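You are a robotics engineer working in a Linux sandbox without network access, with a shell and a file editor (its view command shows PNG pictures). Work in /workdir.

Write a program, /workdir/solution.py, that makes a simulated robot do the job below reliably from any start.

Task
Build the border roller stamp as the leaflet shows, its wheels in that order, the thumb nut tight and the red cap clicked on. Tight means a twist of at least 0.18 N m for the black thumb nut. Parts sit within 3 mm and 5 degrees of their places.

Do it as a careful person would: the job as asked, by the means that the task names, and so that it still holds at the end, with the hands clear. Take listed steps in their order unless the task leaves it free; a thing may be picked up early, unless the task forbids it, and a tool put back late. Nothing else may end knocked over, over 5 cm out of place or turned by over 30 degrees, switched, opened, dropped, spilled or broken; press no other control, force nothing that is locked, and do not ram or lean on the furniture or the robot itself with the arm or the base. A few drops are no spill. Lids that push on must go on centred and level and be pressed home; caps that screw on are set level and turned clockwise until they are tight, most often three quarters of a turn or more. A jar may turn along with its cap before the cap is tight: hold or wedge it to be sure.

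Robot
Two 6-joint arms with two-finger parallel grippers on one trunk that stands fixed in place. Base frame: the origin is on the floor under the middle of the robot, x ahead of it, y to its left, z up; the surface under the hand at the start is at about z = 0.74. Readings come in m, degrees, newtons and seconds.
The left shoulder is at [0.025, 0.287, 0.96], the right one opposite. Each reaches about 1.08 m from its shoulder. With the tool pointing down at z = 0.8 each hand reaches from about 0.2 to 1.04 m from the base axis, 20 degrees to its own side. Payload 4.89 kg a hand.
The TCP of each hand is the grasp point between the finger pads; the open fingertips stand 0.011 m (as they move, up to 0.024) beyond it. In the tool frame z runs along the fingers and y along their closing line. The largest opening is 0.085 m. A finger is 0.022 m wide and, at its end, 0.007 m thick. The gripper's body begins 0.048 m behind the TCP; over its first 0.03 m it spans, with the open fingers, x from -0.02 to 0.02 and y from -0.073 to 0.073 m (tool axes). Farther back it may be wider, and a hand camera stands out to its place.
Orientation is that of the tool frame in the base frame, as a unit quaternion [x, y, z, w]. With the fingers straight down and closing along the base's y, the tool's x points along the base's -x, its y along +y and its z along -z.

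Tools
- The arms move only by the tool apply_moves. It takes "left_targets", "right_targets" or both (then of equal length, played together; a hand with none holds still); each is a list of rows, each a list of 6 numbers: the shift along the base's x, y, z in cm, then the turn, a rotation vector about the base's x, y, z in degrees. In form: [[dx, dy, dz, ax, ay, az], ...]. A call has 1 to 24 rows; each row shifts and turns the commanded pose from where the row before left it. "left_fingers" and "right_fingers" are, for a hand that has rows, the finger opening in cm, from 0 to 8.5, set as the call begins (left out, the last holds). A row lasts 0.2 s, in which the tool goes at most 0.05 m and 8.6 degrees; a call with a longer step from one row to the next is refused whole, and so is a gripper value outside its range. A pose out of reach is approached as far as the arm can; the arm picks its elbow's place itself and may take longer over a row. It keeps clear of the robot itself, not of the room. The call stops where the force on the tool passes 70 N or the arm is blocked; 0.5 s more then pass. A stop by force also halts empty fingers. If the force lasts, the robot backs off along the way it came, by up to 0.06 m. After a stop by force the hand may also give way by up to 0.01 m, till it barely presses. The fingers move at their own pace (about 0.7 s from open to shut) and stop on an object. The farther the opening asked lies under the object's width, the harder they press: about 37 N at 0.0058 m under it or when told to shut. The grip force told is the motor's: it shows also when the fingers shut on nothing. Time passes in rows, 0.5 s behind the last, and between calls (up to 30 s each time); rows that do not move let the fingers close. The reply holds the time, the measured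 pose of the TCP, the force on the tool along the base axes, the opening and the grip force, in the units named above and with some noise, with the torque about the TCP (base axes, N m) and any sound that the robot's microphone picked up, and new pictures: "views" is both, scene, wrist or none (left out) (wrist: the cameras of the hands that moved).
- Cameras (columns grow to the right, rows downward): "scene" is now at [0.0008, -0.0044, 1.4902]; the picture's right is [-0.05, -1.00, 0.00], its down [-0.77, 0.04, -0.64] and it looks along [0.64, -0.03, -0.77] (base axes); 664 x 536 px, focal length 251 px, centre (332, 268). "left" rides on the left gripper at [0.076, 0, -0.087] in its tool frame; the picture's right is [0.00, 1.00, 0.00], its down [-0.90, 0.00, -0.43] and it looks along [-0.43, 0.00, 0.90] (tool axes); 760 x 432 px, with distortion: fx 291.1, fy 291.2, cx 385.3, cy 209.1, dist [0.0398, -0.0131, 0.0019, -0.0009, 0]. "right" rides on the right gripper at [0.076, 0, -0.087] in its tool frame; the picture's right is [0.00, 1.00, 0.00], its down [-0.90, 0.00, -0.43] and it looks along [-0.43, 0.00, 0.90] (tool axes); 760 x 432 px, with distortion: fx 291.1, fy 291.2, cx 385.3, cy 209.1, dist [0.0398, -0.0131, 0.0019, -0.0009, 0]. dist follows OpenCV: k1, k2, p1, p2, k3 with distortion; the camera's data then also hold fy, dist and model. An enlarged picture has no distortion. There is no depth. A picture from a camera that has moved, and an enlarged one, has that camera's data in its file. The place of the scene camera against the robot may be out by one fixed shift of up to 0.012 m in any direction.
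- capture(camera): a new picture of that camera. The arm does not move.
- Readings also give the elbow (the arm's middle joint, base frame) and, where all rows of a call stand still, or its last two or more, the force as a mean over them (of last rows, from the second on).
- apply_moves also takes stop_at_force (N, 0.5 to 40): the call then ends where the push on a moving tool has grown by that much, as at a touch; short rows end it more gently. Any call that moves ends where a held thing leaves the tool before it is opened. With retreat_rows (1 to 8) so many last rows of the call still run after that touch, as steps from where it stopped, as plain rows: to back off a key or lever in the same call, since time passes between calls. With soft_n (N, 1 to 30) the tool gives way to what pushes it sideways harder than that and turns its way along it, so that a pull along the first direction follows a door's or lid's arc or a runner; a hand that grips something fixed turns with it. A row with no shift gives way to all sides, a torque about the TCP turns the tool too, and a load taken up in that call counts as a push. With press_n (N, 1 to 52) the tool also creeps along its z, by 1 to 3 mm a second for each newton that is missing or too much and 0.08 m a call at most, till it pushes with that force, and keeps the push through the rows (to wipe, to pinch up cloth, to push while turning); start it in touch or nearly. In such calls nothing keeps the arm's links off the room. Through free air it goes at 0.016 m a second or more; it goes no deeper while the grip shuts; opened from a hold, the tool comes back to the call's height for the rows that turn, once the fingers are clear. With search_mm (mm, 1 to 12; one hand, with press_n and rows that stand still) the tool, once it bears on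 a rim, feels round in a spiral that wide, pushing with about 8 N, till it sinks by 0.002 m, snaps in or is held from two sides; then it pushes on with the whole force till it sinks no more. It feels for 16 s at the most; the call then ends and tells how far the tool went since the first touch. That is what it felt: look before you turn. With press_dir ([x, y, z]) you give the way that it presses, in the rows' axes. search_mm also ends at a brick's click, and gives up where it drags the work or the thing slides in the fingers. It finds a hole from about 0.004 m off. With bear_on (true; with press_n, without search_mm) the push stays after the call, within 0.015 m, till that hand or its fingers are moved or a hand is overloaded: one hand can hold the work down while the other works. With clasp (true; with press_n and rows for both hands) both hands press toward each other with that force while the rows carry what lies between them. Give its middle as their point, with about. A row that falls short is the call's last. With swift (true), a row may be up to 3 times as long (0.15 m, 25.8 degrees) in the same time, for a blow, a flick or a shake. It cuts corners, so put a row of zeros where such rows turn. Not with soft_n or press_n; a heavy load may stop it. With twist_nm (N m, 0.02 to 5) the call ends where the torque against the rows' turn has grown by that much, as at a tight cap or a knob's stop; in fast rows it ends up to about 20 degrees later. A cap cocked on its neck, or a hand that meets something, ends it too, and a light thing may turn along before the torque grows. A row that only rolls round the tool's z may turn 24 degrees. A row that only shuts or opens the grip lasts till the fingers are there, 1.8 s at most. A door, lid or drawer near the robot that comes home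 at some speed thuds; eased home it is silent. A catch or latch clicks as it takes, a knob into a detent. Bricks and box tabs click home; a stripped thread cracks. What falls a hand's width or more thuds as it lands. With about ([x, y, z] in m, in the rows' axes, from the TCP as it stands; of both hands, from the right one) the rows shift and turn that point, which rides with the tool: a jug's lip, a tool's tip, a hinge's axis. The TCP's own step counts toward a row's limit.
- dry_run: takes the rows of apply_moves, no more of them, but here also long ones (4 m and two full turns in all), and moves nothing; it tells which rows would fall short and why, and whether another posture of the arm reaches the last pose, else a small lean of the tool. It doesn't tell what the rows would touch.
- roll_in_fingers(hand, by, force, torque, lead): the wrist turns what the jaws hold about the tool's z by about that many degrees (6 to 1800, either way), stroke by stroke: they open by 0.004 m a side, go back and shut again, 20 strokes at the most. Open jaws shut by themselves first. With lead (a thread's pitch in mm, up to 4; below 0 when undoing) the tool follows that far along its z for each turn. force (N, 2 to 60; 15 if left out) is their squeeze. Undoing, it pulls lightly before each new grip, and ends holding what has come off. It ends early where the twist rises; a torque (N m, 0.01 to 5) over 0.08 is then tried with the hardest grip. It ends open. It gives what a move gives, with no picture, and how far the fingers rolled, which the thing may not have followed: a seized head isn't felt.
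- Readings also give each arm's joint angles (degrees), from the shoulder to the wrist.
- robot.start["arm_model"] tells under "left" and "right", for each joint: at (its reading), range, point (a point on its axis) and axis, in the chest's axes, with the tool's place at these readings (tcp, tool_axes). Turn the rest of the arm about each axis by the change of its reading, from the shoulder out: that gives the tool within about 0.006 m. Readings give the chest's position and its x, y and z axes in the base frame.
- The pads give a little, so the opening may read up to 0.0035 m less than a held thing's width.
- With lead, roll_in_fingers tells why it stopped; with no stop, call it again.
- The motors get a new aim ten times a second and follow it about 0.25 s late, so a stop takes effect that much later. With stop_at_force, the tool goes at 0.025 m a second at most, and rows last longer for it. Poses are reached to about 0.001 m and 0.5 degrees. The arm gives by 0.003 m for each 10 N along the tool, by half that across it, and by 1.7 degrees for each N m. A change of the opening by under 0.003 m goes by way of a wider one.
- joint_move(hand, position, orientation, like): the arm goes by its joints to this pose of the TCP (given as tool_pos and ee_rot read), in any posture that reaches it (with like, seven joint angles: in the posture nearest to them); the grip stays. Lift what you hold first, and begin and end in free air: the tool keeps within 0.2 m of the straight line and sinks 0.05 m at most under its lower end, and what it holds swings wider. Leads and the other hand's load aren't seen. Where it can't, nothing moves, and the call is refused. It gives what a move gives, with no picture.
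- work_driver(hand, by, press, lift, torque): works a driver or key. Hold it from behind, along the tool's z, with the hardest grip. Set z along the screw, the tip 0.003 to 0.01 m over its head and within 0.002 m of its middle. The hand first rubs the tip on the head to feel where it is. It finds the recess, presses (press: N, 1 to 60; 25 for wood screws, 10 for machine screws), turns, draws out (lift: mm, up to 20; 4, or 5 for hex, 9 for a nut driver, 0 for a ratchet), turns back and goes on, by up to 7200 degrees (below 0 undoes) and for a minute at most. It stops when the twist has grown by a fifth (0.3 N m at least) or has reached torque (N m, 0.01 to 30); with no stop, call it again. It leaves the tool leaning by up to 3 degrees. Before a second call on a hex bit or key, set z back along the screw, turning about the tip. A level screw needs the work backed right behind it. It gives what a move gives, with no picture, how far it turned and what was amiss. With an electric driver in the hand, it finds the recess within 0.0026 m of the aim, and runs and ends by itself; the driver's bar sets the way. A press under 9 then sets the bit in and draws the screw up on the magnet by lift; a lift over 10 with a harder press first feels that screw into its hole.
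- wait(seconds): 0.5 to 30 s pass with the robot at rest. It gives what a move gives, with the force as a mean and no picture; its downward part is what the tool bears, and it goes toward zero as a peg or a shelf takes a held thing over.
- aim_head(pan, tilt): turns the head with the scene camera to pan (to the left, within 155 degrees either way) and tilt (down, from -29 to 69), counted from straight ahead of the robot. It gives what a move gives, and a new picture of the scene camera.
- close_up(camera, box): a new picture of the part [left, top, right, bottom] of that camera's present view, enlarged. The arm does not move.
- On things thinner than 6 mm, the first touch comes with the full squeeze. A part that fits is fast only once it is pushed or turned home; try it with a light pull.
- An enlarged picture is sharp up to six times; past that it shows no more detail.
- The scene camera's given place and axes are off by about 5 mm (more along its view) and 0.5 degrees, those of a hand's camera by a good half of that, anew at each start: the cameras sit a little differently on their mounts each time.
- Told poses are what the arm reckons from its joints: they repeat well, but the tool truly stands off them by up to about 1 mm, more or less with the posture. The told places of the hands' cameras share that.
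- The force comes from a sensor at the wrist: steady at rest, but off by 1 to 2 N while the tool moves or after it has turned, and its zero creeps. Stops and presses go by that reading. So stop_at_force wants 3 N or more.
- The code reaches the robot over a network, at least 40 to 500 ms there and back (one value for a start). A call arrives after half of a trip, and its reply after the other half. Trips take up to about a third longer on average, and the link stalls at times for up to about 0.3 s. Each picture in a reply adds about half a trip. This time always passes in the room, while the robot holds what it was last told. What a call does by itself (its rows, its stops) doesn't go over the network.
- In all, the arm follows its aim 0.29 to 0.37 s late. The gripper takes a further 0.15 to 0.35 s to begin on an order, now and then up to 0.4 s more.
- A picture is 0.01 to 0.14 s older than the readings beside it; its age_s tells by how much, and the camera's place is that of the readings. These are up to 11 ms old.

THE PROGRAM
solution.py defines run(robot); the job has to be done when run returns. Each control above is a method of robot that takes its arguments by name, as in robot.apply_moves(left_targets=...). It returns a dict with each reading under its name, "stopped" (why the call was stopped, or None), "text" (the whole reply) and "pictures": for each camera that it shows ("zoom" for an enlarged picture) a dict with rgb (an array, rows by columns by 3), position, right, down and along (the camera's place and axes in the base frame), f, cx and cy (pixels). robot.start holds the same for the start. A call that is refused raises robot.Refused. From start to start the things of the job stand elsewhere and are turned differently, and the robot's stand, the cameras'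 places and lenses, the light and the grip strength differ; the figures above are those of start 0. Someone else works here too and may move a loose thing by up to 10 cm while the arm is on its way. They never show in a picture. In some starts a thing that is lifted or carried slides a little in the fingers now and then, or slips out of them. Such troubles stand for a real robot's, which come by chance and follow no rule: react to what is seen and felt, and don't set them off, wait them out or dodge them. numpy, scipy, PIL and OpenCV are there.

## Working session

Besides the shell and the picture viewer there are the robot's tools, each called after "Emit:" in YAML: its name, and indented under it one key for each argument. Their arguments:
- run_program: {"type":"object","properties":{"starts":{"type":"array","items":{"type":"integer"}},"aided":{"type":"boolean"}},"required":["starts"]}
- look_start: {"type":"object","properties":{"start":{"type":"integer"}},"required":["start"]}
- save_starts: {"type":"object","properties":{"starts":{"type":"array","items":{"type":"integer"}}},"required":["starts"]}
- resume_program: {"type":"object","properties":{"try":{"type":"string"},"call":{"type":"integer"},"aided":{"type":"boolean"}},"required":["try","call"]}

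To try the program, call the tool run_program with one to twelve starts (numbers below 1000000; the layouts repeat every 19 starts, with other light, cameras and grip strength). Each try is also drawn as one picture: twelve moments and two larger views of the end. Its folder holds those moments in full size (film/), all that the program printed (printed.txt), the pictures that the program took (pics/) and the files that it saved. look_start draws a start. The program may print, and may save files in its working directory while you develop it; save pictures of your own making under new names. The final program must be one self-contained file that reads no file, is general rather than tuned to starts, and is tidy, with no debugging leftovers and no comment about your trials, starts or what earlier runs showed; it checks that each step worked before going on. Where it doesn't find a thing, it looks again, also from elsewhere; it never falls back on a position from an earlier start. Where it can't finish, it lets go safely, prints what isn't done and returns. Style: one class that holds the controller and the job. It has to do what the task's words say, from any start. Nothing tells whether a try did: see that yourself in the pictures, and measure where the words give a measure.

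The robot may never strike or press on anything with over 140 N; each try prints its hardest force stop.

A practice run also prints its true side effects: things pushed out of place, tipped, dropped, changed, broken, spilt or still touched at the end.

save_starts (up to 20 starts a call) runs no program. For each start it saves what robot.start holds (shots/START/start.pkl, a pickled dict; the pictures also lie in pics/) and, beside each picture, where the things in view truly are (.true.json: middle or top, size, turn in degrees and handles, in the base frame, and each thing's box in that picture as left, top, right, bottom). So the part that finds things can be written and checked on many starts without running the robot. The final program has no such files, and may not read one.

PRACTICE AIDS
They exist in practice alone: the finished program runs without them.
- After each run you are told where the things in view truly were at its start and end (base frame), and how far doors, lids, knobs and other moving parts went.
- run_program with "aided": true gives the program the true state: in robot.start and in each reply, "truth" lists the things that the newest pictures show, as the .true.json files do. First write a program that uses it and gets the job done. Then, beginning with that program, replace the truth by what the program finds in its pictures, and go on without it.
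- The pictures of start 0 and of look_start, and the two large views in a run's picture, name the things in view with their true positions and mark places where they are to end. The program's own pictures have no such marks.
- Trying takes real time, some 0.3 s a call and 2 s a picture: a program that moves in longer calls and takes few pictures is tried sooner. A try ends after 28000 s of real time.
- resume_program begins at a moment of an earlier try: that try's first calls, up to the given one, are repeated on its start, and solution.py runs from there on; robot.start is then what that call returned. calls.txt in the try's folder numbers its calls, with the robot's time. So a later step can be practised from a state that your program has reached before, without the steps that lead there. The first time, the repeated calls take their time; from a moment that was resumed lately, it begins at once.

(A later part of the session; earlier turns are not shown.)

```bash
cd /workdir && cat dev/z_dev.py dev/x_nut.py dev/lib.py dev/ed.py mk.sh dev/t_hand.py dev/t_plan.py dev/t_survey.py
```

```text
# ======================================================================== DEV APPENDIX
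import time as _time, traceback as _tb, pickle as _pk
np.set_printoptions(precision=2, suppress=True, linewidth=200)
_D = SimpleNamespace(out=None, depth=0, me=None, truth={}, n=0, calls=0, fits=[])
def _log(*a):
    t = _D.me.readings.get('time_s', 0) if _D.me else 0
    print(f"{t:6.1f} #{_D.calls:<3d}", ' ' * _D.depth, *a, file=_D.out); _D.out.flush()
_NAMES = dict(frame='stamp frame', spacer='spacer', roller='ink roller', bridge='bridge', nut='nut', cap='cap')
def _true(th, near):
    key = _NAMES.get(th.kind) or th.colour + ' stamp'
    c = [t for t in _D.truth if key in t['name']]
    return min(c, key=lambda t: np.linalg.norm(near - t['centre'])) if c else None
def _err(th, pose):
    if pose is None: return 'None'
    m = carry(pose, shape_of(th.kind).middle); t = _true(th, m)
    s = f"at {(m * 1000).round()} tilt {tilt_of(pose):.1f}"
    if th.kind == 'frame': s += f" yaw {np.degrees(np.arctan2(pose[1, 0], pose[0, 0])):.1f}"
    return s + (f" ERR {((m - t['centre']) / MM).round(1)} tt {t['tilt']}" if t else '')
def _save(tag, view, items):
    im = view.rgb[..., ::-1].copy()
    for shape, pose in items:
        if pose is not None:
            for u in project(view, carry(pose, visible_edges(shape, pose, view)[0])): cv2.circle(im, (int(round(u[0])), int(round(u[1]))), 1, (0, 255, 0), -1)
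    cv2.imwrite(f"v{_D.calls:03d}_{tag.replace(' ', '_')}.jpg", im)
def _wrap(name, after=None, quiet=False):
    f = getattr(StampBuilder, name)
    def g(self, *a, **k):
        if not quiet: _log(name, *[getattr(x, 'name', x) for x in a if isinstance(x, (str, int, float)) or hasattr(x, 'name')])
        _D.depth += not quiet; outer, _D.fits = _D.fits, []
        try: r = f(self, *a, **k)
        except Exception as e:
            if not getattr(e, 'seen', 0):
                e.seen = 1; _log('!!', name, repr(e)[:300], self.gap(self.hand), self.readings[self.hand + '_grip_force'], 'fits', np.array([x[2] for x in _D.fits[-8:]]))
                if _D.fits: _save('FAIL_' + name, _D.fits[-1][3][0], [_D.fits[-1][:2]])
                if not isinstance(e, RuntimeError): _log(_tb.format_exc())
                _state(self)
            raise
        finally: _D.depth -= not quiet
        try: after and after(self, r, *a, **k)
        except Exception as e: _log('LOGBUG', name, repr(e))
        _D.fits = (outer + _D.fits)[-60:]
        return r
    setattr(StampBuilder, name, g)
_fit = fit
def fit(shape, pose, views, *a, **k):
    p, q = _fit(shape, pose, views, *a, **k); _D.fits.append((shape, p, q, views)); del _D.fits[:-120]; return p, q
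_cc = camera_correction
def camera_correction(a, b):
    c, m = _cc(a, b); _log('cal', len(a), c[:3, 3] / MM, rotation_between(np.eye(4), c), 'miss %.2f' % (m / MM)); return c, m
def _a_scan(s, r, view, cam, *a):
    for th in [s.frame] + s.loose: _log(' ', th.name, _err(th, th.pose))
    _save('scan', view, [(t.shape, t.pose) for t in s.lying()])
def _a_locate(s, view, th):
    _log(' =', _err(th, th.pose), 'sup %.2f' % max([x[2] for x in _D.fits if x[0] is th.shape] or [0])); _save('loc_' + th.name, view, [(th.shape, th.pose)])
def _a_refresh(s, r, th, views, *a):
    if len(views) > 1 or not r or len(_D.fits) > 1: _log(' refresh', th.name, r, len(_D.fits), 'sup %.2f' % max(x[2] for x in _D.fits), _err(th, th.pose))
def _a_grip(s, r):
    g = inverse(s.grip); _log(' grip', carry(g, s.held.shape.middle) / MM, 'axis', np.degrees(g[:2, 2]), 'sup %.2f/%.2f' % (_D.fits[0][2], max(x[2] for x in _D.fits)), _err(s.held, s.tool(s.hand) @ g))
    _save('grip_' + s.held.name, _D.fits[0][3][0], [(s.held.shape, g)])
def _a_frame(s, view, *a):
    _log(' frame', 'sup %.2f' % _D.fits[-1][2], len(_D.fits), 'rawtilt %.2f' % tilt_of(_D.fits[-1][1]), _err(s.frame, s.frame.pose)); _save('frame', view, [_D.fits[-1][:2]])
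def _a_plan(s, r, hand, th):
    if r is None: _log(' plan', hand, None); return
    g = inverse(r[0]) @ th.pose; w, x, z, d = GRIPS[th.kind]; c = carry(g, (x, 0, z))
    o = np.r_[180 - tilt_of(r[0]), 180 - tilt_of(g), c[0] / MM, (c[2] + d - fingertip(w)) / MM, 14 - (r[2] - w) / MM].round()
    if np.abs(o).max() > 0: _log(' plan', hand, 'lean,pitch,aside,shy,narrow', o)
def _a_height(s, r, part, *a):
    f = [x for x in _D.fits if x[0] is part.shape]; t = _true(part, carry(s.frame.pose, part.seat))
    _log(' height', None if r is None else round(r / MM, 1), np.array([x[2] for x in f[:4]]), 'TRUE %.1f tilt %d' % ((t['centre'][2] - s.frame.pose[2, 3] - part.seat[2] - part.shape.middle[2]) / MM, t['tilt']) if t else '')
    if f: _save('seat_' + part.name, f[0][3][0], [f[0][:2]])
def _state(s, *a, **k): _pk.dump({**{k: v for k, v in vars(s).items() if k not in ('robot', 'lenses')}, 'readings': {k: v for k, v in s.readings.items() if k != 'pictures'}}, open(f'state{_D.calls}.pkl', 'wb')) if _DEV_STATE else 0
for _n in 'survey seek read_leaflet calibrate set_down tighten press_down recover slide_on withdraw'.split(): _wrap(_n)
_wrap('install', _state); _wrap('prepare_frame', _state)
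_wrap('align_head', lambda s, r: _log(' board', s.board[:3, 3] * 1000, 'sup %.2f' % _D.fits[-1][2], [t['centre'] for t in _D.truth if 'board' in t['name']]))
_wrap('pick', lambda s, r, th: _log(' held', s.hand, s.gap(s.hand), s.readings[s.hand + '_grip_force'], carry(inverse(s.grip), th.shape.middle) / MM))
_wrap('scan', _a_scan); _wrap('locate', _a_locate, True); _wrap('refresh', _a_refresh, True); _wrap('measure_grip', _a_grip, True)
_wrap('measure_frame', _a_frame, True); _wrap('plan_grasp', _a_plan, True); _wrap('height_over_seat', _a_height, True)
_wrap('plan_fit', lambda s, r, p: _log(' fit lift %.0f yaw %.0f' % ((r[2, 3] - p.seat[2]) / MM, np.degrees(np.arctan2(r[1, 0], r[0, 0])))), True)
_wrap('lower', lambda s, r, h, *a, **k: _log(' lower short %.1f' % (r / MM), s.readings[h + '_ft_force']) if abs(r) > MM else 0, True)
def _nut(s):
    T = {k: t for t in _D.truth for k in ('nut', 'frame') if k in t['name']}; h = s.hand; o = OTHER[h]; r = s.readings
    return (f"rel {(T['nut']['yaw'] - T['frame']['yaw']) % 360:.0f} fy {T['frame']['yaw']:.0f} {T['nut']['centre']}" if len(T) == 2 else '') + f" tcp {r[h + '_tool_pos']} lean {180 - tilt_of(s.tool(h)):.1f} F {r[h + '_ft_force']} T {r[h + '_ft_torque']} g {r[h + '_grip_force']} HF {r[o + '_ft_force']}"
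_wrap('command', lambda s, r, h, rows, *a, **k: _log(' turn %.0f' % np.sum(rows, 0)[5], k, _nut(s)) if s.loose and s.loose[0].kind == 'nut' and s.loose[0].on_frame and not np.any(np.array(rows)[:, :2]) and np.sum(rows, 0)[5] < 0 else 0, True)
class _Proxy:
    def __init__(s, r): s.r = r; s.start = r.start; s.Refused = r.Refused
    def __getattr__(s, n):
        def call(**k):
            if _time.time() - _D.t0 > _LIMIT * 60: raise KeyboardInterrupt
            _D.calls += 1; r = getattr(s.r, n)(**k)
            if r.get('truth'): _D.truth = r['truth'] + [t for t in _D.truth if all(t['name'] != u['name'] or 'spacer' in u['name'] and np.linalg.norm(np.subtract(t['centre'], u['centre'])) > .006 for u in r['truth'])]
            if r.get('stopped') or r.get('heard') or 'search_mm' in k: _log('   >', 'SEARCH' * ('search_mm' in k), (r.get('stopped') or '').replace('the force on the tool changed by as much as was asked', 'force').split('; the comm')[0][:110], r.get('heard') or '')
            return r
        return call
_DEV_STATE = True; _LIMIT = 60
def run(robot):
    _D.out = open('dev.txt', 'w'); _D.truth = robot.start.get('truth') or []; t0 = _time.process_time(); _D.t0 = _time.time()
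    _D.me = StampBuilder(_Proxy(robot))
    try: _D.me.run()
    except KeyboardInterrupt: print('DEV TIME LIMIT')
    except Exception: _log(_tb.format_exc()); print(_tb.format_exc()[-150:])
    _log('cpu', round(_time.process_time() - t0), 'real', round(_time.time() - _D.t0))

_rnd = StampBuilder.run_nut_down
def _x(s, nut, height):
    try: _rnd(s, nut, height)
    except RuntimeError as e: _log('XX', e); s.tight = True
    h = s.hand
    def loosen(a=40):
        s.take_nut(nut, 0, 0.0); s.command(h, [(0, 0, 0, 0, 0, 8)] * (a // 8)); _log('X loosened', _nut(s)[:8])
    _log('X stair'); loosen(56)
    for thr in (0.1, 0.14, 0.18, 0.22, 0.26, 0.32, 0.4):
        s.take_nut(nut, 100, 0.0)
        if not s.command(h, screw_rows(72 if thr < .11 else 36, 1.5), twist_nm=thr): break
    _log('X slow'); s.take_nut(nut, 100, 0.0); s.command(h, screw_rows(60, 3) + screw_rows(2, 1))
    _log('X fast'); loosen(); s.take_nut(nut, 130, 0.0); s.command(h, screw_rows(100, 10) + [(0, 0, 0, 0, 0, -a) for a in (7, 5, 3, 2, 1, .5)])
    _log('X deep'); loosen(); s.take_nut(nut, 100, 0.0); s.let_go(h, .036); s.move(h, [s.round_nut(nut, -3.5 * MM)], tolerance=MM); s.command(h, STILL * 2, 0.0); s.command(h, screw_rows(88, 4) + screw_rows(2, 1))
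    _log('X top'); loosen(); s.take_nut(nut, 100, 0.0); s.let_go(h, .036); s.move(h, [s.round_nut(nut, 13 * MM)], tolerance=MM); s.command(h, STILL * 2, 0.018)
    s.lower(h, s.round_nut(nut, 5 * MM)[2, 3], 1.5 * MM); s.command(h, STILL * 8, press_n=45); s.command(h, screw_rows(88, 4) + screw_rows(2, 1), press_n=45); s.command(h, STILL * 8, press_n=1)
    s.move(h, [s.round_nut(nut, 13 * MM)], tolerance=MM); s.let_go(h, .036); s.move(h, [s.round_nut(nut)], tolerance=MM)
    _log('X roll'); loosen(); s.take_nut(nut, 130, 0.0)
    r = s.robot.roll_in_fingers(hand=h, by=120, torque=0.25, lead=1); s.readings.update(r)
    _log('X rolled', _nut(s), {k: v for k, v in r.items() if k not in s.robot.start and k != 'truth'})
    s.let_go(h, .036); _log('X end', _nut(s)[:8])
def _y(*a):
    try: _x(*a)
    except Exception: _log(_tb.format_exc())
StampBuilder.run_nut_down = _y
import pickle,glob,sys,time
for _f in sorted(glob.glob('/workdir/src/[a-y]*.py')): exec(compile(open(_f).read(),_f,'exec'))
np.set_printoptions(precision=2,suppress=True,linewidth=200)
def kind(n):
    for k,v in (('wheel','wheel'),('spacer','spacer'),('ink roller','roller'),('bridge','bridge'),('nut','nut'),('cap','cap'),('frame','frame'),('board','board'),('leaflet','leaflet')):
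        if k in n: return v
def true_pose(t):
    k=kind(t['name']); c=np.array(t['centre']); R=turn(UP,t['yaw']+(90 if k=='board' else 0))
    if k=='frame': return pose_of(np.r_[c[:2],t['foot_top_z'][0]]-R[:,0]*0.0815,R)
    if k=='board': return pose_of(np.r_[c[:2],0.74],R)
    return pose_of(c-R@shape_of(k).middle,R)
def draw(view,shape,pose,im=None,col=(0,255,0)):
    im=view.rgb[...,::-1].copy() if im is None else im
    p,t,w=visible_edges(shape,pose,view)
    for u in project(view,carry(pose,p)): cv2.circle(im,(int(round(u[0])),int(round(u[1]))),1,col,-1)
    return im
def montage(ims,cols,w,out='/workdir/pics/m.png'):
    ims=[cv2.resize(i,(w,int(i.shape[0]*w/i.shape[1])),interpolation=cv2.INTER_AREA) for i in ims]
    h=max(i.shape[0] for i in ims); ims=[np.pad(i,((0,h-i.shape[0]),(0,0),(0,0))) for i in ims]
    while len(ims)%cols: ims.append(ims[0]*0)
    cv2.imwrite(out,np.vstack([np.hstack(ims[k:k+cols]) for k in range(0,len(ims),cols)]))
def load(s): return pickle.load(open(f'/workdir/runs/007_start{s}/log.pkl','rb'))
def colour(n):
    if 'frame' in n: return 'wood'
    c=n.split()[0]; return c if c in HUES or c=='black' else 'grey'
def thing_of(n): return SimpleNamespace(shape=shape_of(kind(n)),colour=colour(n),name=n)
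import json
def truth0(s):
    T={}
    for c in ('scene','left','right'):
        for t in json.load(open(f'/workdir/shots/{s}/pics/000_{c}.true.json'))['things']: T[t['name'],tuple(t['centre'])]=t
    return list(T.values())
def pic(path):
    d=json.load(open(path[:-4]+'.json')); d['rgb']=cv2.imread(path)[...,::-1].copy(); return d
def builder(run,call):
    class R: Refused=KeyError
    s=int(run.split('start')[1])%19; R.start=pickle.load(open(f'/workdir/shots/{s if s<8 else 0}/start.pkl','rb'))
    b=StampBuilder(R); vars(b).update(pickle.load(open(f'/workdir/runs/{run}/state{call}.pkl','rb'))); return b
def put(b,h,p): b.readings[h+'_tool_pos']=p[:3,3]; b.readings[h+'_ee_rot']=Rotation.from_matrix(p[:3,:3]).as_quat()
def sub(f,*pairs):
    p='/workdir/'+f; s=open(p).read()
    for a,b in zip(pairs[::2],pairs[1::2]):
        assert s.count(a)==1,(s.count(a),a); s=s.replace(a,b)
    open(p,'w').write(s)
def redef(f,name,text):
    import re
    p='/workdir/'+f; s=open(p).read()
    m=re.search(r'^( *)def %s\(.*?\n(?=\n+\1?\S|\Z)'%name,s,re.S|re.M); assert m,name
    open(p,'w').write(s[:m.start()]+text.strip('\n')+'\n'+s[m.end():])
#!/bin/sh
# mk.sh [dev [extra files]]
cd /workdir; cat src/[a-y]*.py > solution.py
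if [ "$1" = dev ]; then shift; cat dev/z_dev.py "$@" >> solution.py; fi
python3 -c "import ast;ast.parse(open('solution.py').read())" && wc -l solution.py
from lib import *
C=pickle.load(open('cal.pkl','rb')); rng=np.random.default_rng(0); import collections
S=collections.defaultdict(list); ims=[]
for s in map(int,sys.argv[1:]):
    for l in load(s):
        if l['tag'].startswith('hover') or l['tag']=='frame0':
            t=l.get('target') or [t for t in l['truth'] if 'frame' in t['name']][0]; th=thing_of(t['name']); v=view_of(l,C[s,l['hand']]); t0=time.time()
            spot=np.r_[t['centre'][:2]+rng.uniform(-5,5,2)*MM, BOARD_Z if t['foot_top_z'][0]>0.745 else TABLE_Z]
            p,q=search(th,[v],spot,0.012)
            if p is None: print(s,t['name'],'NONE'); continue
            e=(carry(p,th.shape.middle)-t['centre'])/MM; a=angle_between(p[:3,2],UP)
            S[th.shape.kind].append(np.r_[q,np.hypot(*e[:2]),e[2],abs(a-t['tilt']),time.time()-t0])
            if t['tilt']>2 or q<0.6 or abs(a-t['tilt'])>3 or np.linalg.norm(e)>4: print(s,t['name'],'%.2f'%q,e,'%.0f/%d'%(a,t['tilt']))
for k,x in S.items(): x=np.array(x); print(k,len(x),x.min(0),np.median(x,0),x.max(0))
from lib import *
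class R: Refused=KeyError
for s in map(int,sys.argv[1:]):
    R.start=pickle.load(open(f'/workdir/shots/{s}/start.pkl','rb')); T,L=pickle.load(open(f'scene{s}.pkl','rb'))
    b=StampBuilder(R); 
    def put(h,p): b.readings[h+'_tool_pos']=p[:3,3]; b.readings[h+'_ee_rot']=Rotation.from_matrix(p[:3,:3]).as_quat()
    for h in HANDS: assert b.way_to(h,b.parked(h)); put(h,b.parked(h))
    b.board=true_pose([t for t in T if 'board' in t['name']][0]); b.leaflet=find_leaflet(view_of(L[7]),b.board)
    for t in T:
        k=kind(t['name'])
        if k=='frame': b.frame.pose=true_pose(t)
        elif k in GRIPS: th=b.new_thing(k,colour(t['name'])); b.note_pose(th,true_pose(t)); b.loose.append(th)
    t0=time.time(); f=b.frame.pose; print(s,f[:3,3],'yaw %.0f'%np.degrees(np.arctan2(f[1,0],f[0,0])),b.suits_work(f),[b.plan_hold(f,h) is not None for h in HANDS],'%.1f'%(time.time()-t0),[bool(b.free_posture(h,b.parked(h))) for h in HANDS]); o=[]
    for th in b.lying():
        t0=time.time(); P=[b.plan_grasp(h,th) for h in HANDS]
        o.append(th.kind[:3]+':'+'/'.join('-' if p is None else '%.0f'%(180-tilt_of(p[0])) for p in P)+(' (%.0fs)'%(time.time()-t0) if time.time()-t0>2 else ''))
    print('   ',*o)
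from lib import *
LOW,HIGH=np.array([0.30,-0.58]),np.array([1.02,0.58])
for s in map(int,sys.argv[1:]):
    T,L=pickle.load(open(f'scene{s}.pkl','rb')); t0=time.time()
    v=top_view([view_of(l) for l in L if l['tag']=='tile'],LOW,HIGH)
    b=find_board(v); tb=true_pose([t for t in T if 'board' in t['name']][0])
    lv=view_of(L[7]); lf=find_leaflet(lv,b); q=0; o=read_wheel_order(lv,lf)
    print('start',s,'board err',(b-tb)[:2,3]/MM,'leaf %.2f'%q,(inverse(b)@lf)[:3,3]/MM,'%.1f'%angle_between(lf[:3,1],UP),o and ''.join(c[0] for c in o),round(time.time()-t0,1))
    near=lambda p: shifted(p,0.04*(v.pose[:3,3]-p[:3,3])); v.covers=[(near(lf),SOLIDS['leaflet'])]
    g=lambda xy: BOARD_Z if outline_distance(SOLIDS['board'][0],carry(inverse(b),np.r_[xy,0])[:2])<0 else TABLE_Z
    im=v.rgb[...,::-1].copy(); line=[]
    for n in sorted({t['name'] for t in T if kind(t['name']) in TILTS},key=lambda n:-max(shape_of(kind(n)).size)):
        th=thing_of(n); t0=time.time(); cnt=4 if 'spacer' in n else 1
        R=[search(th,[v],np.r_[xy,g(xy)],0.012) for xy in itertools.islice(likely_spots(th,v,LOW,HIGH),cnt+2)]; o=[]
        R=sorted([r for r in R if r[1]>0],key=lambda r:-r[1])
        for p,q in R:
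            c=carry(p,th.shape.middle); t=min((t for t in T if t['name']==n),key=lambda t:np.linalg.norm(c-t['centre']))
            d=np.linalg.norm(c-t['centre']); a=angle_between(p[:3,2],UP)
            o.append(f"{q:.2f}"+((f"[{a:.0f}/{t['tilt']}]" if abs(a-t['tilt'])>5 else '') if d<0.025 else 'X'))
        for p,q in R[:cnt]: draw(v,th.shape,p,im); v.covers.append((near(p),th.shape.solids))
        line.append(f"{n.split()[0][:3] if 'wheel' in n else kind(n)} {time.time()-t0:.0f}s "+' '.join(o))
    print('   ',' | '.join(line))
    cv2.imwrite(f'/workdir/pics/top{s}.png',im)
```

```bash
cd /workdir && for s in 1 4 24 6 19; do echo == $s; grep -n "bridge" runs/011_start$s/dev.txt | cut -c1-190 | head -12; ls runs/011_start$s | grep FAIL | head -4; done
```

```text
== 1
15:   4.7 #10      bridge at [530. 134. 755.] tilt 52.0 ERR [-250.2  364.3   -4.2] tt 0
147: 484.7 #229  install bridge
148: 484.7 #229   pick bridge
150: 488.0 #231    !! locate RuntimeError('the bridge is not where it was seen') 0.0419 0.2 fits [0.29 0.29 0.45 0.45 0.45 0.45 0.53 0.52]
151: 488.0 #231  recover bridge
152: 488.0 #231   seek bridge
156: 492.6 #238       bridge at [537. 169. 755.] tilt 52.4 ERR [-242.8  399.2   -4.1] tt 0
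159: 492.6 #238  install bridge
160: 492.6 #238   pick bridge
162: 523.6 #240    !! locate RuntimeError('the bridge is not where it was seen') 0.0419 0.0 fits [0.11 0.11 0.12 0.22 0.22 0.17 0.16]
163: 523.6 #240  recover bridge
164: 523.6 #240   seek bridge
v231_FAIL_locate.jpg
v240_FAIL_locate.jpg
v249_FAIL_locate.jpg
v258_FAIL_locate.jpg
== 4
15:   4.9 #10      bridge at [ 791. -188.  765.] tilt 52.8 ERR [61.3 92.4  5.8] tt 0
42: 165.0 #68      refresh bridge False 12 sup 0.49 at [ 805. -184.  765.] tilt 52.8 ERR [74.6 95.6  5.8] tt 0
87: 260.1 #118       bridge at [ 805. -184.  765.] tilt 52.8 ERR [74.6 95.6  5.8] tt 0
173: 507.1 #246  install bridge
174: 507.1 #246   pick bridge
176: 515.3 #249    !! locate RuntimeError('the bridge is not where it was seen') 0.0417 0.0 fits [0.44 0.56 0.45 0.49 0.47 0.48 0.49 0.49]
177: 515.3 #249  recover bridge
178: 515.3 #249   seek bridge
182: 519.9 #256       bridge at [487. 189. 753.] tilt 58.1 ERR [-242.7  468.5   -5.8] tt 0
185: 519.9 #256  install bridge
186: 519.9 #256   pick bridge
188: 553.4 #258    !! locate RuntimeError('the bridge is not where it was seen') 0.042 0.0 fits [0.2  0.21 0.25 0.25 0.19 0.25 0.26]
v108_FAIL_pick.jpg
v249_FAIL_locate.jpg
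v258_FAIL_locate.jpg
v267_FAIL_locate.jpg
== 24
15:   4.7 #10      bridge at [575. -44. 752.] tilt 51.1 ERR [-254.5  236.3   -6.5] tt 0
28: 107.8 #47      refresh bridge True 11 sup 0.60 at [591. -35. 758.] tilt 53.2 ERR [-239.4  244.6   -1.4] tt 0
116: 408.7 #179     refresh bridge False 10 sup 0.42 at [591. -35. 758.] tilt 53.2 ERR [-239.4  244.6   -1.4] tt 0
134: 441.9 #193       bridge at [591. -35. 758.] tilt 53.2 ERR [-239.4  244.6   -1.4] tt 0
139: 455.4 #196     refresh bridge False 9 sup 0.53 at [591. -35. 758.] tilt 53.2 ERR [-239.4  244.6   -1.4] tt 0
175: 569.2 #247  install bridge
176: 569.2 #247   pick bridge
178: 572.9 #249    !! locate RuntimeError('the bridge is not where it was seen') 0.0422 0.1 fits [0.21 0.21 0.13 0.12 0.35 0.35 0.32]
179: 572.9 #249  recover bridge
180: 572.9 #249   seek bridge
184: 579.4 #256       bridge at [ 588. -111.  754.] tilt 51.5 ERR [-241.9  168.8   -5.1] tt 0
187: 579.4 #256  install bridge
v182_FAIL_pick.jpg
v185_FAIL_locate.jpg
v249_FAIL_locate.jpg
v258_FAIL_locate.jpg
== 6
15:   5.6 #10      bridge at [596. 218. 754.] tilt 49.6 ERR [-233.7  448.5   -4.8] tt 0
130: 472.6 #208     refresh bridge True 12 sup 0.64 at [592. 207. 756.] tilt 98.5 ERR [-237.7  436.5   -3.2] tt 0
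153: 536.8 #240  install bridge
154: 536.8 #240   pick bridge
156: 540.5 #242    !! locate RuntimeError('the bridge is not where it was seen') 0.0419 0.1 fits [0.19 0.41 0.4  0.42 0.51 0.38 0.39 0.32]
157: 540.5 #242  recover bridge
158: 540.5 #242   seek bridge
162: 544.8 #249       bridge at [588.  72. 753.] tilt 49.2 ERR [-242.1  302.4   -6.3] tt 0
165: 544.8 #249  install bridge
166: 544.8 #249   pick bridge
168: 578.2 #251    !! locate RuntimeError('the bridge is not where it was seen') 0.0419 0.1 fits [0.2  0.22 0.33 0.26 0.32 0.3  0.34]
169: 578.2 #251  recover bridge
v242_FAIL_locate.jpg
v251_FAIL_locate.jpg
v260_FAIL_locate.jpg
v269_FAIL_locate.jpg
== 19
15:   5.0 #10      bridge at [503. 135. 756.] tilt 57.3 ERR [-271.1  417.4   -2.8] tt 0
39: 108.8 #48        bridge at [524. 121. 756.] tilt 57.3 ERR [-250.3  403.4   -2.8] tt 0
54: 126.3 #50       bridge at [524. 121. 756.] tilt 57.3 ERR [-250.3  403.4   -2.8] tt 0
143: 438.4 #165       bridge at [524. 121. 756.] tilt 57.3 ERR [-250.3  403.4   -2.8] tt 0
220: 691.4 #264     refresh bridge False 12 sup 0.51 at [524. 121. 756.] tilt 57.3 ERR [-250.3  403.4   -2.8] tt 0
230: 723.2 #278  install bridge
231: 723.2 #278   pick bridge
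233: 732.9 #281    !! locate RuntimeError('the bridge is not where it was seen') 0.0418 0.0 fits [0.21 0.2  0.19 0.2  0.27 0.24 0.23]
234: 732.9 #281  recover bridge
235: 732.9 #281   seek bridge
239: 738.6 #288       bridge at [529. -93. 753.] tilt 57.4 ERR [-245.5  189.5   -5.6] tt 0
242: 738.6 #288  install bridge
v155_FAIL_pick.jpg
v158_FAIL_locate.jpg
v281_FAIL_locate.jpg
v290_FAIL_locate.jpg
```

```bash
cd /workdir && grep -n -E "turn |X |XX|>" runs/011_start3/dev.txt | sed -n '/turn/,$p' | sed -E 's/tcp \[[^]]*\]//; s/HF \[[^]]*\]//; s/fy [-0-9]+ \[[^]]*\]//' | cut -c1-210 | head -70
```

```text
257: 743.3 #331     turn -320 {} rel 203   lean 0.4 F [-5.8, -6.8, 6.2] T [0.94, -0.96, 0.0] g 12.6 
258: 755.4 #336     turn -320 {} rel 243   lean 0.3 F [-7.5, -6.7, 6.8] T [1.04, -0.96, 0.02] g 12.3 
259: 767.8 #341     turn -320 {} rel 283   lean 0.3 F [-4.5, -7.9, 6.0] T [1.08, -0.94, 0.03] g 14.0 
260: 779.9 #346     turn -320 {} rel 325   lean 0.4 F [-7.0, -7.7, 6.6] T [1.1, -1.0, 0.02] g 16.6 
261: 792.5 #351     turn -320 {} rel 6   lean 0.3 F [-5.5, -6.9, 5.4] T [0.94, -0.99, 0.03] g 16.7 
262: 804.6 #356     turn -320 {} rel 47   lean 0.4 F [-5.9, -8.0, 5.6] T [1.11, -1.09, 0.02] g 16.4 
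263: 816.0 #361     turn -72 {'twist_nm': 0.18} rel 336   lean 0.5 F [-4.1, -2.8, 3.0] T [0.43, -0.21, 0.02] g 43.5 
264: 827.5 #366     turn -320 {} rel 137   lean 0.2 F [-1.0, -3.5, 1.7] T [0.51, -0.26, 0.07] g 15.1 
265: 833.7 #371       >  stopped in row 2 (left hand): the torque grew by the amount asked 
266: 834.7 #371     turn -72 {'twist_nm': 0.18} rel 138   lean 0.3 F [-1.6, -0.7, 0.3] T [0.04, -0.09, -0.19] g 44.2 
267: 837.8 #372     turn -22 {} rel 129   lean 0.2 F [0.5, -0.1, -0.9] T [0.04, 0.14, 0.32] g 43.3 
268: 843.0 #377       >  stopped in row 2 (left hand): the torque grew by the amount asked 
269: 844.0 #377     turn -30 {'twist_nm': 0.18} rel 127   lean 0.2 F [-0.4, -0.4, -0.5] T [0.04, -0.12, -0.26] g 43.3 
270: 847.1 #378     turn -22 {} rel 119   lean 0.3 F [-0.4, -0.1, -0.4] T [0.17, 0.02, 0.25] g 43.5 
271: 847.1 #378    X stair
272: 854.5 #383    X loosened rel 174 
273: 859.5 #388       >  stopped in row 13 (left hand): the torque grew by the amount asked 
274: 864.6 #388     turn -72 {'twist_nm': 0.1} rel 156   lean 0.2 F [-0.9, -1.3, 1.3] T [0.28, -0.01, -0.08] g 43.6 
275: 869.8 #393       >  stopped in row 10 (left hand): the torque grew by the amount asked 
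276: 873.5 #393     turn -36 {'twist_nm': 0.14} rel 142   lean 0.0 F [-0.2, -0.8, -0.4] T [0.12, -0.28, 0.06] g 44.2 
277: 878.6 #398       >  stopped in row 3 (left hand): the torque grew by the amount asked 
278: 879.6 #398     turn -36 {'twist_nm': 0.18} rel 142   lean 0.1 F [0.1, -1.1, 0.1] T [0.16, -0.11, -0.1] g 44.0 
279: 885.0 #403       >  stopped in row 10 (left hand): the torque grew by the amount asked 
280: 889.5 #403     turn -36 {'twist_nm': 0.22} rel 130   lean 0.1 F [0.2, -1.2, 0.4] T [0.21, 0.09, -0.16] g 43.6 
281: 895.0 #408       >  stopped in row 3 (left hand): the torque grew by the amount asked 
282: 896.1 #408     turn -36 {'twist_nm': 0.26} rel 129   lean 0.3 F [0.6, 0.5, -0.5] T [-0.02, -0.11, -0.15] g 43.7 
283: 901.5 #413       >  stopped in row 12 (left hand): the torque grew by the amount asked 
284: 906.0 #413     turn -36 {'twist_nm': 0.32} rel 119   lean 0.3 F [-1.2, 0.1, 0.7] T [0.06, -0.31, -0.11] g 43.7 
285: 911.1 #418       >  stopped in row 7 (left hand): the torque grew by the amount asked 
286: 914.8 #418     turn -36 {'twist_nm': 0.4} rel 118   lean 0.1 F [0.8, -0.9, -0.5] T [0.05, -0.12, 0.11] g 43.7 
287: 914.8 #418    X slow
288: 925.1 #423     turn -62 {} rel 116   lean 0.1 F [-0.5, -3.3, -0.2] T [0.44, -0.12, 0.46] g 44.0 
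289: 925.1 #423    X fast
290: 932.0 #428    X loosened rel 147 
291: 941.2 #433     turn -118 {} rel 114   lean 0.3 F [-1.8, -2.4, 0.5] T [0.47, -0.37, 0.36] g 43.3 
292: 941.2 #433    X deep
293: 947.9 #438    X loosened rel 145 
294: 963.4 #446     turn -90 {} rel 116   lean 0.3 F [-1.0, -2.3, 0.7] T [0.45, -0.26, 0.41] g 43.8 
295: 963.4 #446    X top
296: 970.3 #451    X loosened rel 146 
297: 980.5 #459       >  stopped in row 6 (left hand): force 
299: 990.5 #461     turn -90 {'press_n': 45} rel 133   lean 0.7 F [-12.5, -6.7, 45.4] T [0.06, -0.22, 0.08] g 6.4 
300: 990.5 #462       >  stopped in row 4 (left hand): the held thing left the tool 
301: 995.6 #465    X roll
302:1001.9 #470    X loosened rel 171 
303:1007.7 #475       >  the twist at the wrist rose to the torque asked for 
304:1022.5 #475    X rolled rel 126   lean 0.3 F [-0.5, -0.1, 0.1] T [0.04, -0.1, 0.01] g 0.1  {'left_mean force': [-0.77, 0.02, 0.07], 'right_mean force': [0.47, -0.16, -0.13], 'fingers rolled': 40.0, 'strokes
305:1023.6 #476    X end rel 126 
319:1057.7 #494       >  stopped in row 10 (right hand): force 
330:1082.5 #510      >   snap
```

```bash
cd /workdir && ls runs/011_start1 | head -20; ls runs/011_start1/pics | head -30; cd dev && time python3 t_survey.py 1 4 2>&1 | cut -c1-900
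```

```text
calls.txt
dev.txt
film
film.png
pics
printed.txt
solution.py
state101.pkl
state121.pkl
state139.pkl
state156.pkl
state175.pkl
state194.pkl
state211.pkl
state229.pkl
state231.pkl
state240.pkl
state249.pkl
state258.pkl
state268.pkl
000_left.json
000_left.png
000_right.json
000_right.png
000_scene.json
000_scene.png
003_scene.json
003_scene.png
004_zoom.json
004_zoom.png
005_zoom.json
005_zoom.png
006_zoom.json
006_zoom.png
007_zoom.json
007_zoom.png
008_zoom.json
008_zoom.png
009_zoom.json
009_zoom.png
010_zoom.json
010_zoom.png
013_zoom.json
013_zoom.png
015_zoom.json
015_zoom.png
018_zoom.json
018_zoom.png
020_zoom.json
020_zoom.png
start 1 board err [-7.85  0.95] leaf 0.00 [246.74  -0.   142.43] 30.0 gpypo 1.6
    frame 57s 0.74 0.67[10/0] 0.50X | roller 7s 0.90 0.56X 0.17X | bridge 20s 0.66X 0.63X 0.62X | yel 3s 0.86 0.46X | pur 3s 0.89 0.28X | pin 3s 0.85 0.85 | gre 3s 0.89 | ora 5s 0.87 0.87 0.05X | nut 8s 0.81 0.34X 0.07X | spacer 7s 0.85 0.84 0.82 0.80 0.57X 0.40X | cap 3s 0.85[46/0]
start 4 board err [-14.58   0.01] leaf 0.00 [254.72  -4.   128.42] 30.0 gpypo 1.5
    frame 54s 0.81 0.77 0.55X | roller 7s 0.90 0.55X 0.15X | bridge 23s 0.53X 0.43X 0.35X | yel 3s 0.85 | pur 3s 0.91 0.54X | pin 3s 0.88 0.44X | gre 4s 0.89 0.88 | ora 4s 0.88 0.38X | nut 8s 0.81 0.34X | spacer 8s 0.86 0.85 0.85 0.84 0.56X 0.41X | cap 3s 0.90
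real	4m1.348s
user	3m58.498s
sys	0m0.831s
```

View /workdir/runs/011_start1/v010_scan.jpg

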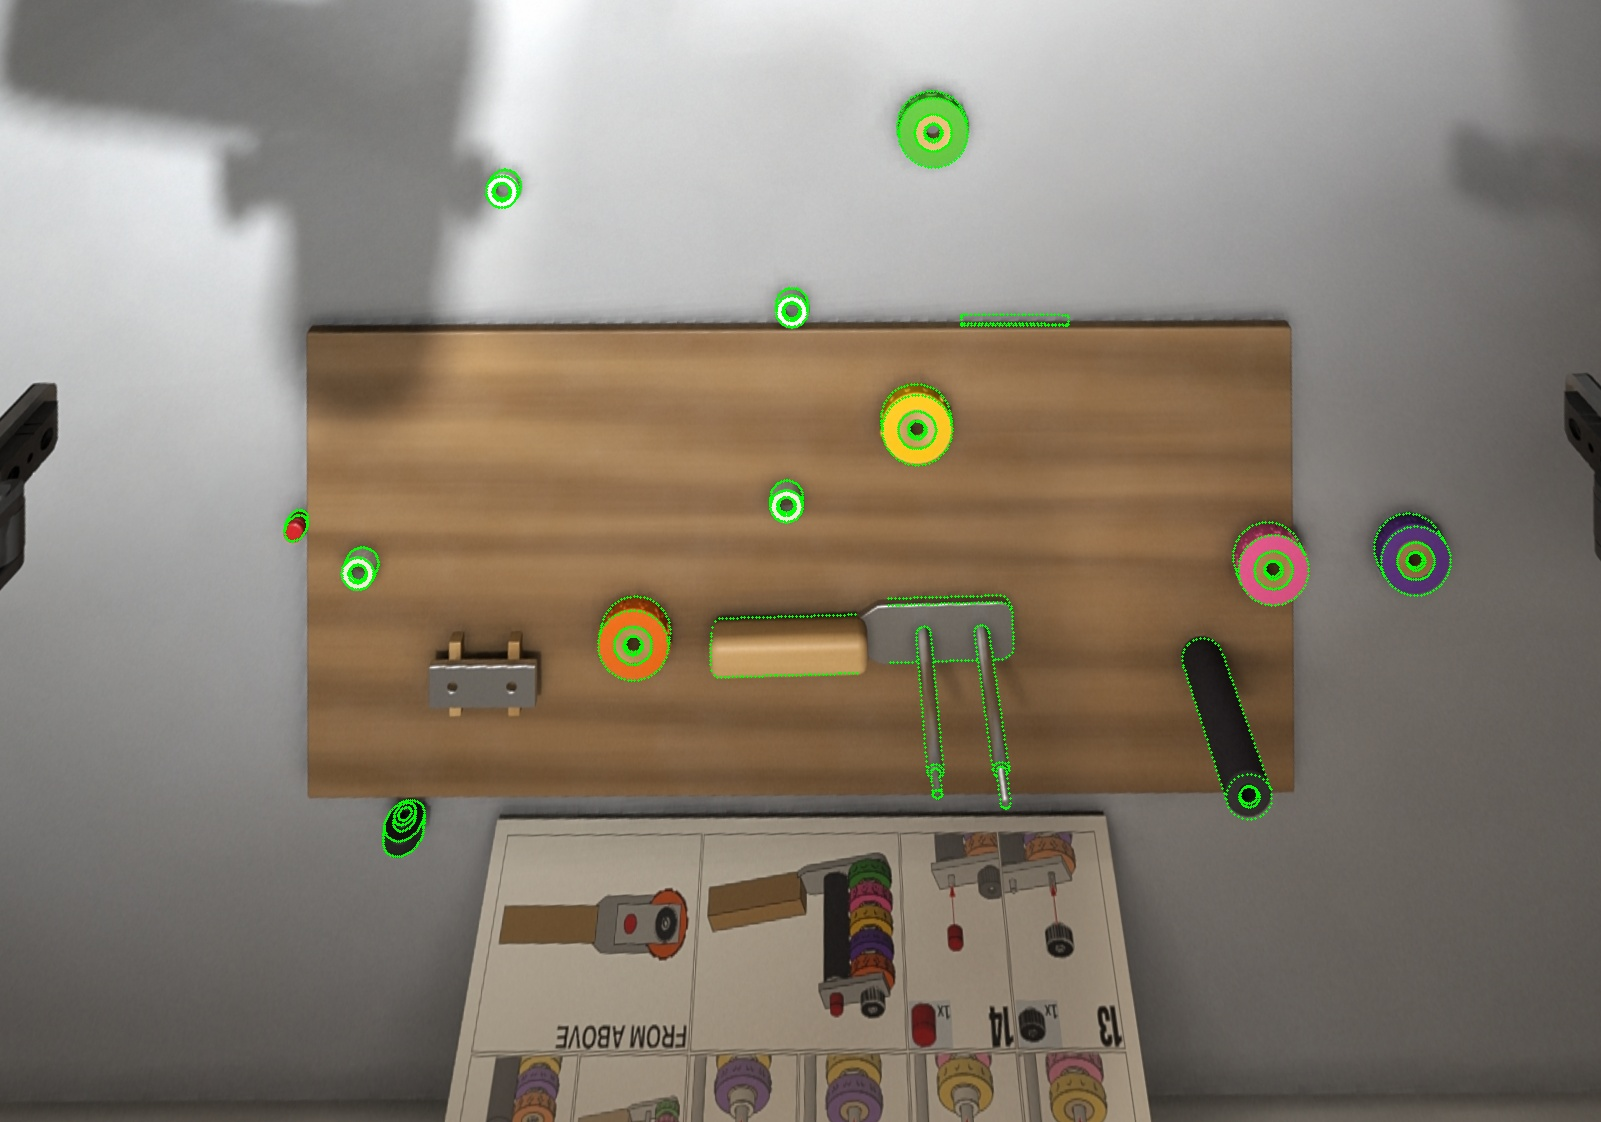

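```bash
cd /workdir && grep -n "install roller" runs/011_start2/dev.txt | head -1; sed -n '/install roller/,$p' runs/011_start2/dev.txt | cut -c1-200 | head -34; grep -B12 -m1 "install roller" runs/011_start2/dev.txt | cut -c1-170; ls runs/011_start2 | grep FAIL | tr '\n' ' '
```

```text
156: 472.3 #225  install roller
 472.3 #225  install roller
 472.3 #225   pick roller
 476.5 #228     refresh frame False 15 sup 0.77 at [634. 138. 802.] tilt 0.0 yaw -175.2 ERR [-1.2  0.8  0.1] tt 0
 476.5 #228    !! locate RuntimeError('the frame is not where it was seen') 0.042 0.1 fits [0.76 0.76 0.72 0.76 0.76 0.76 0.45 0.5 ]
 476.5 #228  recover roller
 476.5 #228   seek frame
 476.5 #228    survey
 489.4 #235     scan scene
 489.4 #235       frame at [638. 139. 793.] tilt 0.0 yaw -175.5 ERR [ 2.9  1.7 -8.9] tt 0
 489.4 #235       roller at [774. -44. 790.] tilt 0.0 ERR [-0.9  1.1 -0. ] tt 0
 489.4 #235       bridge at [587. -19. 755.] tilt 49.6 ERR [-242.8  260.6   -4.5] tt 0
 489.4 #235       nut at [ 773. -271.  756.] tilt 0.0 ERR [-0.4 -0.7  0. ] tt 0
 489.4 #235       red cap at [753.  -6. 755.] tilt 0.0 ERR [-0.1  0.3  0.5] tt 0
 489.4 #235   prepare_frame
 489.4 #235     plan left lean,pitch,aside,shy,narrow [0. 0. 0. 7. 0.]
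 526.3 #238     = at [634. 138. 802.] tilt 0.0 yaw -175.3 ERR [-0.6  0.8  0.1] tt 0 sup 0.82
 526.3 #238  install roller
 526.3 #238   pick roller
 536.5 #241     refresh frame False 15 sup 0.76 at [634. 138. 802.] tilt 0.0 yaw -175.3 ERR [-0.6  0.8  0.1] tt 0
 536.5 #241    !! locate RuntimeError('the frame is not where it was seen') 0.042 0.1 fits [0.75 0.76 0.75 0.76 0.72 0.75 0.7  0.71]
 536.5 #241  recover roller
 536.5 #241   seek frame
 536.5 #241    survey
 549.3 #248     scan scene
 549.3 #248       frame at [638. 139. 793.] tilt 0.0 yaw -175.5 ERR [ 2.9  1.7 -8.9] tt 0
 549.3 #248       roller at [774. -44. 790.] tilt 0.0 ERR [-0.9  1.2 -0. ] tt 0
 549.3 #248       bridge at [587. -19. 755.] tilt 49.6 ERR [-242.8  260.6   -4.5] tt 0
 549.3 #248       nut at [ 773. -271.  756.] tilt 0.0 ERR [-0.4 -0.7  0. ] tt 0
 549.3 #248       red cap at [753.  -6. 755.] tilt 0.0 ERR [-0.1  0.3  0.5] tt 0
 549.3 #248   prepare_frame
 549.3 #248     plan right lean,pitch,aside,shy,narrow [ 0.  0. -0.  7.  0.]
 585.7 #251     = at [635. 137. 802.] tilt 0.0 yaw -175.3 ERR [-0.1 -0.1  0.1] tt 0 sup 0.81
 585.7 #251  install roller
 585.7 #251   pick roller
 433.1 #205  install orange wheel
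 433.1 #205   pick orange wheel
 443.2 #209     = at [737. 233. 754.] tilt 0.0 ERR [-0.9  0.7  0. ] tt 0 sup 0.82
 447.9 #211     refresh orange wheel True 1 sup 0.82 at [737. 233. 754.] tilt 0.0 ERR [-1.   0.7  0. ] tt 0
 453.6 #213    held left 0.05 24.7 [-0.07  0.   18.38]
 453.6 #213   slide_on orange wheel
 453.6 #213     fit lift 0 yaw 180
 456.3 #215     grip [-0.18  0.57 18.86] axis [-0.26 -0.01] sup 0.84/0.85 at [747. 147. 877.] tilt 0.5 ERR [ 0.2  0.8 -0.7] tt 1
 456.3 #216     frame sup 0.74 1 rawtilt 0.35 at [634. 138. 802.] tilt 0.0 yaw -175.3 ERR [-1.   0.8  0.1] tt 0
 466.6 #220     lower short 1.1 [-0.3, -0.1, 0.6]
 472.3 #225    frame sup 0.65 1 rawtilt 0.30 at [634. 138. 802.] tilt 0.0 yaw -175.2 ERR [-1.2  0.8  0.1] tt 0
 472.3 #225    height -2.2 [0.79 0.79 0.5  0.3 ] TRUE -1.0 tilt 0
 472.3 #225  install roller
v067_FAIL_pick.jpg v070_FAIL_locate.jpg v228_FAIL_locate.jpg v241_FAIL_locate.jpg v255_FAIL_locate.jpg v268_FAIL_locate.jpg v281_FAIL_locate.jpg v295_FAIL_locate.jpg v308_FAIL_locate.jpg v321_FAIL_locate.jpg v334_FAIL_locate.jpg v347_FAIL_locate.jpg 
```

```bash
cd /workdir && grep -n -B3 -A3 '!!' runs/011_start7/dev.txt | cut -c1-200 | head -70; cat runs/011_start7/printed.txt | cut -c1-200 | head -20
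```

```text
115- 363.8 #179     plan right lean,pitch,aside,shy,narrow [18. 30.  0.  1.  0.]
116- 374.6 #183     = at [ 495. -388.  751.] tilt 45.1 ERR [ 0.4 -0.6  0.6] tt 42 sup 0.88
117- 374.6 #183     plan right lean,pitch,aside,shy,narrow [45.  0.  0.  0.  0.]
118: 384.1 #187    !! pick RuntimeError('the right arm does not get to its place') 0.0364 0.0 fits [0.63 0.86 0.87 0.86 0.88 0.86 0.87 0.84]
119- 384.1 #187  recover spacer
120- 384.1 #187  install spacer
121- 384.1 #187   pick spacer
122- 384.1 #187     plan right lean,pitch,aside,shy,narrow [45.  0.  0.  0.  0.]
123- 386.9 #190     = at [ 496. -387.  750.] tilt 42.2 ERR [ 1.1 -0.3  0.3] tt 42 sup 0.91
124- 386.9 #190     plan right lean,pitch,aside,shy,narrow [42.  0.  0. -0.  0.]
125: 392.4 #193    !! pick RuntimeError('the right arm does not get to its place') 0.0364 0.0 fits [0.59 0.53 0.56 0.56 0.58 0.46 0.46 0.88]
126- 392.4 #193  recover spacer
127- 393.6 #194  install spacer
128- 393.6 #194   pick spacer
129- 393.6 #194     plan left lean,pitch,aside,shy,narrow [42.  0.  0. -0.  0.]
130: 400.7 #196    !! locate RuntimeError('the left hand does not get over the spacer') 0.0592 0.0 fits []
131- 400.7 #196  recover spacer
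132- 400.7 #196  install spacer
133- 400.7 #196   pick spacer
134- 400.7 #196     plan right lean,pitch,aside,shy,narrow [42.  0.  0. -0.  0.]
135- 419.8 #199     = at [ 496. -387.  751.] tilt 45.4 ERR [ 0.6 -0.4  0.6] tt 42 sup 0.87
136- 419.8 #199     plan right lean,pitch,aside,shy,narrow [45.  0.  0.  0.  0.]
137: 429.3 #203    !! pick RuntimeError('the right arm does not get to its place') 0.0364 0.1 fits [0.64 0.86 0.87 0.86 0.87 0.86 0.87 0.88]
138- 429.3 #203  recover spacer
139- 429.3 #203   prepare_frame
140- 440.8 #207     = at [ 585. -103.  802.] tilt 0.0 yaw -60.4 ERR [0.3 0.  0.1] tt 0 sup 0.82
--
143- 440.8 #207     plan right lean,pitch,aside,shy,narrow [45.  0.  0.  0.  0.]
144- 459.4 #212     = at [ 496. -387.  750.] tilt 42.2 ERR [ 1.  -0.2  0.3] tt 42 sup 0.89
145- 459.4 #212     plan right lean,pitch,aside,shy,narrow [42.  0.  0. -0.  0.]
146: 465.1 #215    !! pick RuntimeError('the right arm does not get to its place') 0.0364 0.2 fits [0.57 0.55 0.55 0.55 0.56 0.48 0.51 0.86]
147- 465.1 #215  recover spacer
148- 466.3 #216  install spacer
149- 466.3 #216   pick spacer
150- 466.3 #216     plan left lean,pitch,aside,shy,narrow [42.  0. -0. -0.  0.]
151: 473.7 #218    !! locate RuntimeError('the left hand does not get over the spacer') 0.0592 0.0 fits []
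152- 473.7 #218  recover spacer
153- 473.7 #218  install spacer
154- 473.7 #218   pick spacer
155- 473.7 #218     plan right lean,pitch,aside,shy,narrow [42.  0. -0. -0.  0.]
156- 492.7 #221     = at [ 495. -387.  750.] tilt 44.4 ERR [ 0.3 -0.4  0.5] tt 42 sup 0.89
157- 492.7 #221     plan right lean,pitch,aside,shy,narrow [44.  0. -0.  1.  0.]
158: 502.1 #225    !! pick RuntimeError('the right arm does not get to its place') 0.0367 0.0 fits [0.88 0.65 0.65 0.88 0.89 0.88 0.89 0.87]
159- 502.1 #225  recover spacer
160- 502.1 #225  install spacer
161- 502.1 #225   pick spacer
162- 502.1 #225     plan right lean,pitch,aside,shy,narrow [44.  0. -0.  1.  0.]
163- 505.0 #228     = at [ 496. -387.  750.] tilt 42.4 ERR [ 1.2 -0.3  0.3] tt 42 sup 0.89
164- 505.0 #228     plan right lean,pitch,aside,shy,narrow [42.  0.  0.  0.  0.]
165: 510.5 #231    !! pick RuntimeError('the right arm does not get to its place') 0.0364 0.1 fits [0.54 0.48 0.5  0.53 0.52 0.53 0.53 0.87]
166- 510.5 #231  recover spacer
167- 511.6 #232  install spacer
168- 511.6 #232   pick spacer
169- 511.6 #232     plan right lean,pitch,aside,shy,narrow [42.  0.  0.  0.  0.]
170- 514.4 #235     = at [ 496. -387.  750.] tilt 42.1 ERR [ 0.8 -0.3  0.3] tt 42 sup 0.89
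171- 514.4 #235     plan right lean,pitch,aside,shy,narrow [42.  0. -0.  0.  0.]
172: 519.9 #238    !! pick RuntimeError('the right arm does not get to its place') 0.0364 0.0 fits [0.56 0.53 0.52 0.55 0.57 0.46 0.5  0.86]
173- 519.9 #238  recover spacer
174- 521.0 #239  install spacer
175- 521.0 #239   pick spacer
176- 521.0 #239     plan right lean,pitch,aside,shy,narrow [42.  0. -0.  0.  0.]
177- 523.9 #242     = at [ 496. -387.  750.] tilt 42.2 ERR [ 0.8 -0.3  0.3] tt 42 sup 0.88
178- 523.9 #242     plan right lean,pitch,aside,shy,narrow [42.  0. -0.  0.  0.]
179: 529.4 #245    !! pick RuntimeError('the right arm does not get to its place') 0.0364 0.1 fits [0.57 0.53 0.55 0.51 0.54 0.51 0.53 0.88]
180- 529.4 #245  withdraw
181- 537.1 #248  cpu 217 real 1211
Trying again: the right arm does not get to its place.
Trying again: the right arm does not get to its place.
Trying again: the left hand does not get over the spacer.
Trying again: the right arm does not get to its place.
Trying again: the right arm does not get to its place.
Trying again: the left hand does not get over the spacer.
Trying again: the right arm does not get to its place.
Trying again: the right arm does not get to its place.
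Trying again: the right arm does not get to its place.
Stopped, as the right arm does not get to its place. Not fitted: spacer, orange wheel, roller, bridge, nut, red cap.
```

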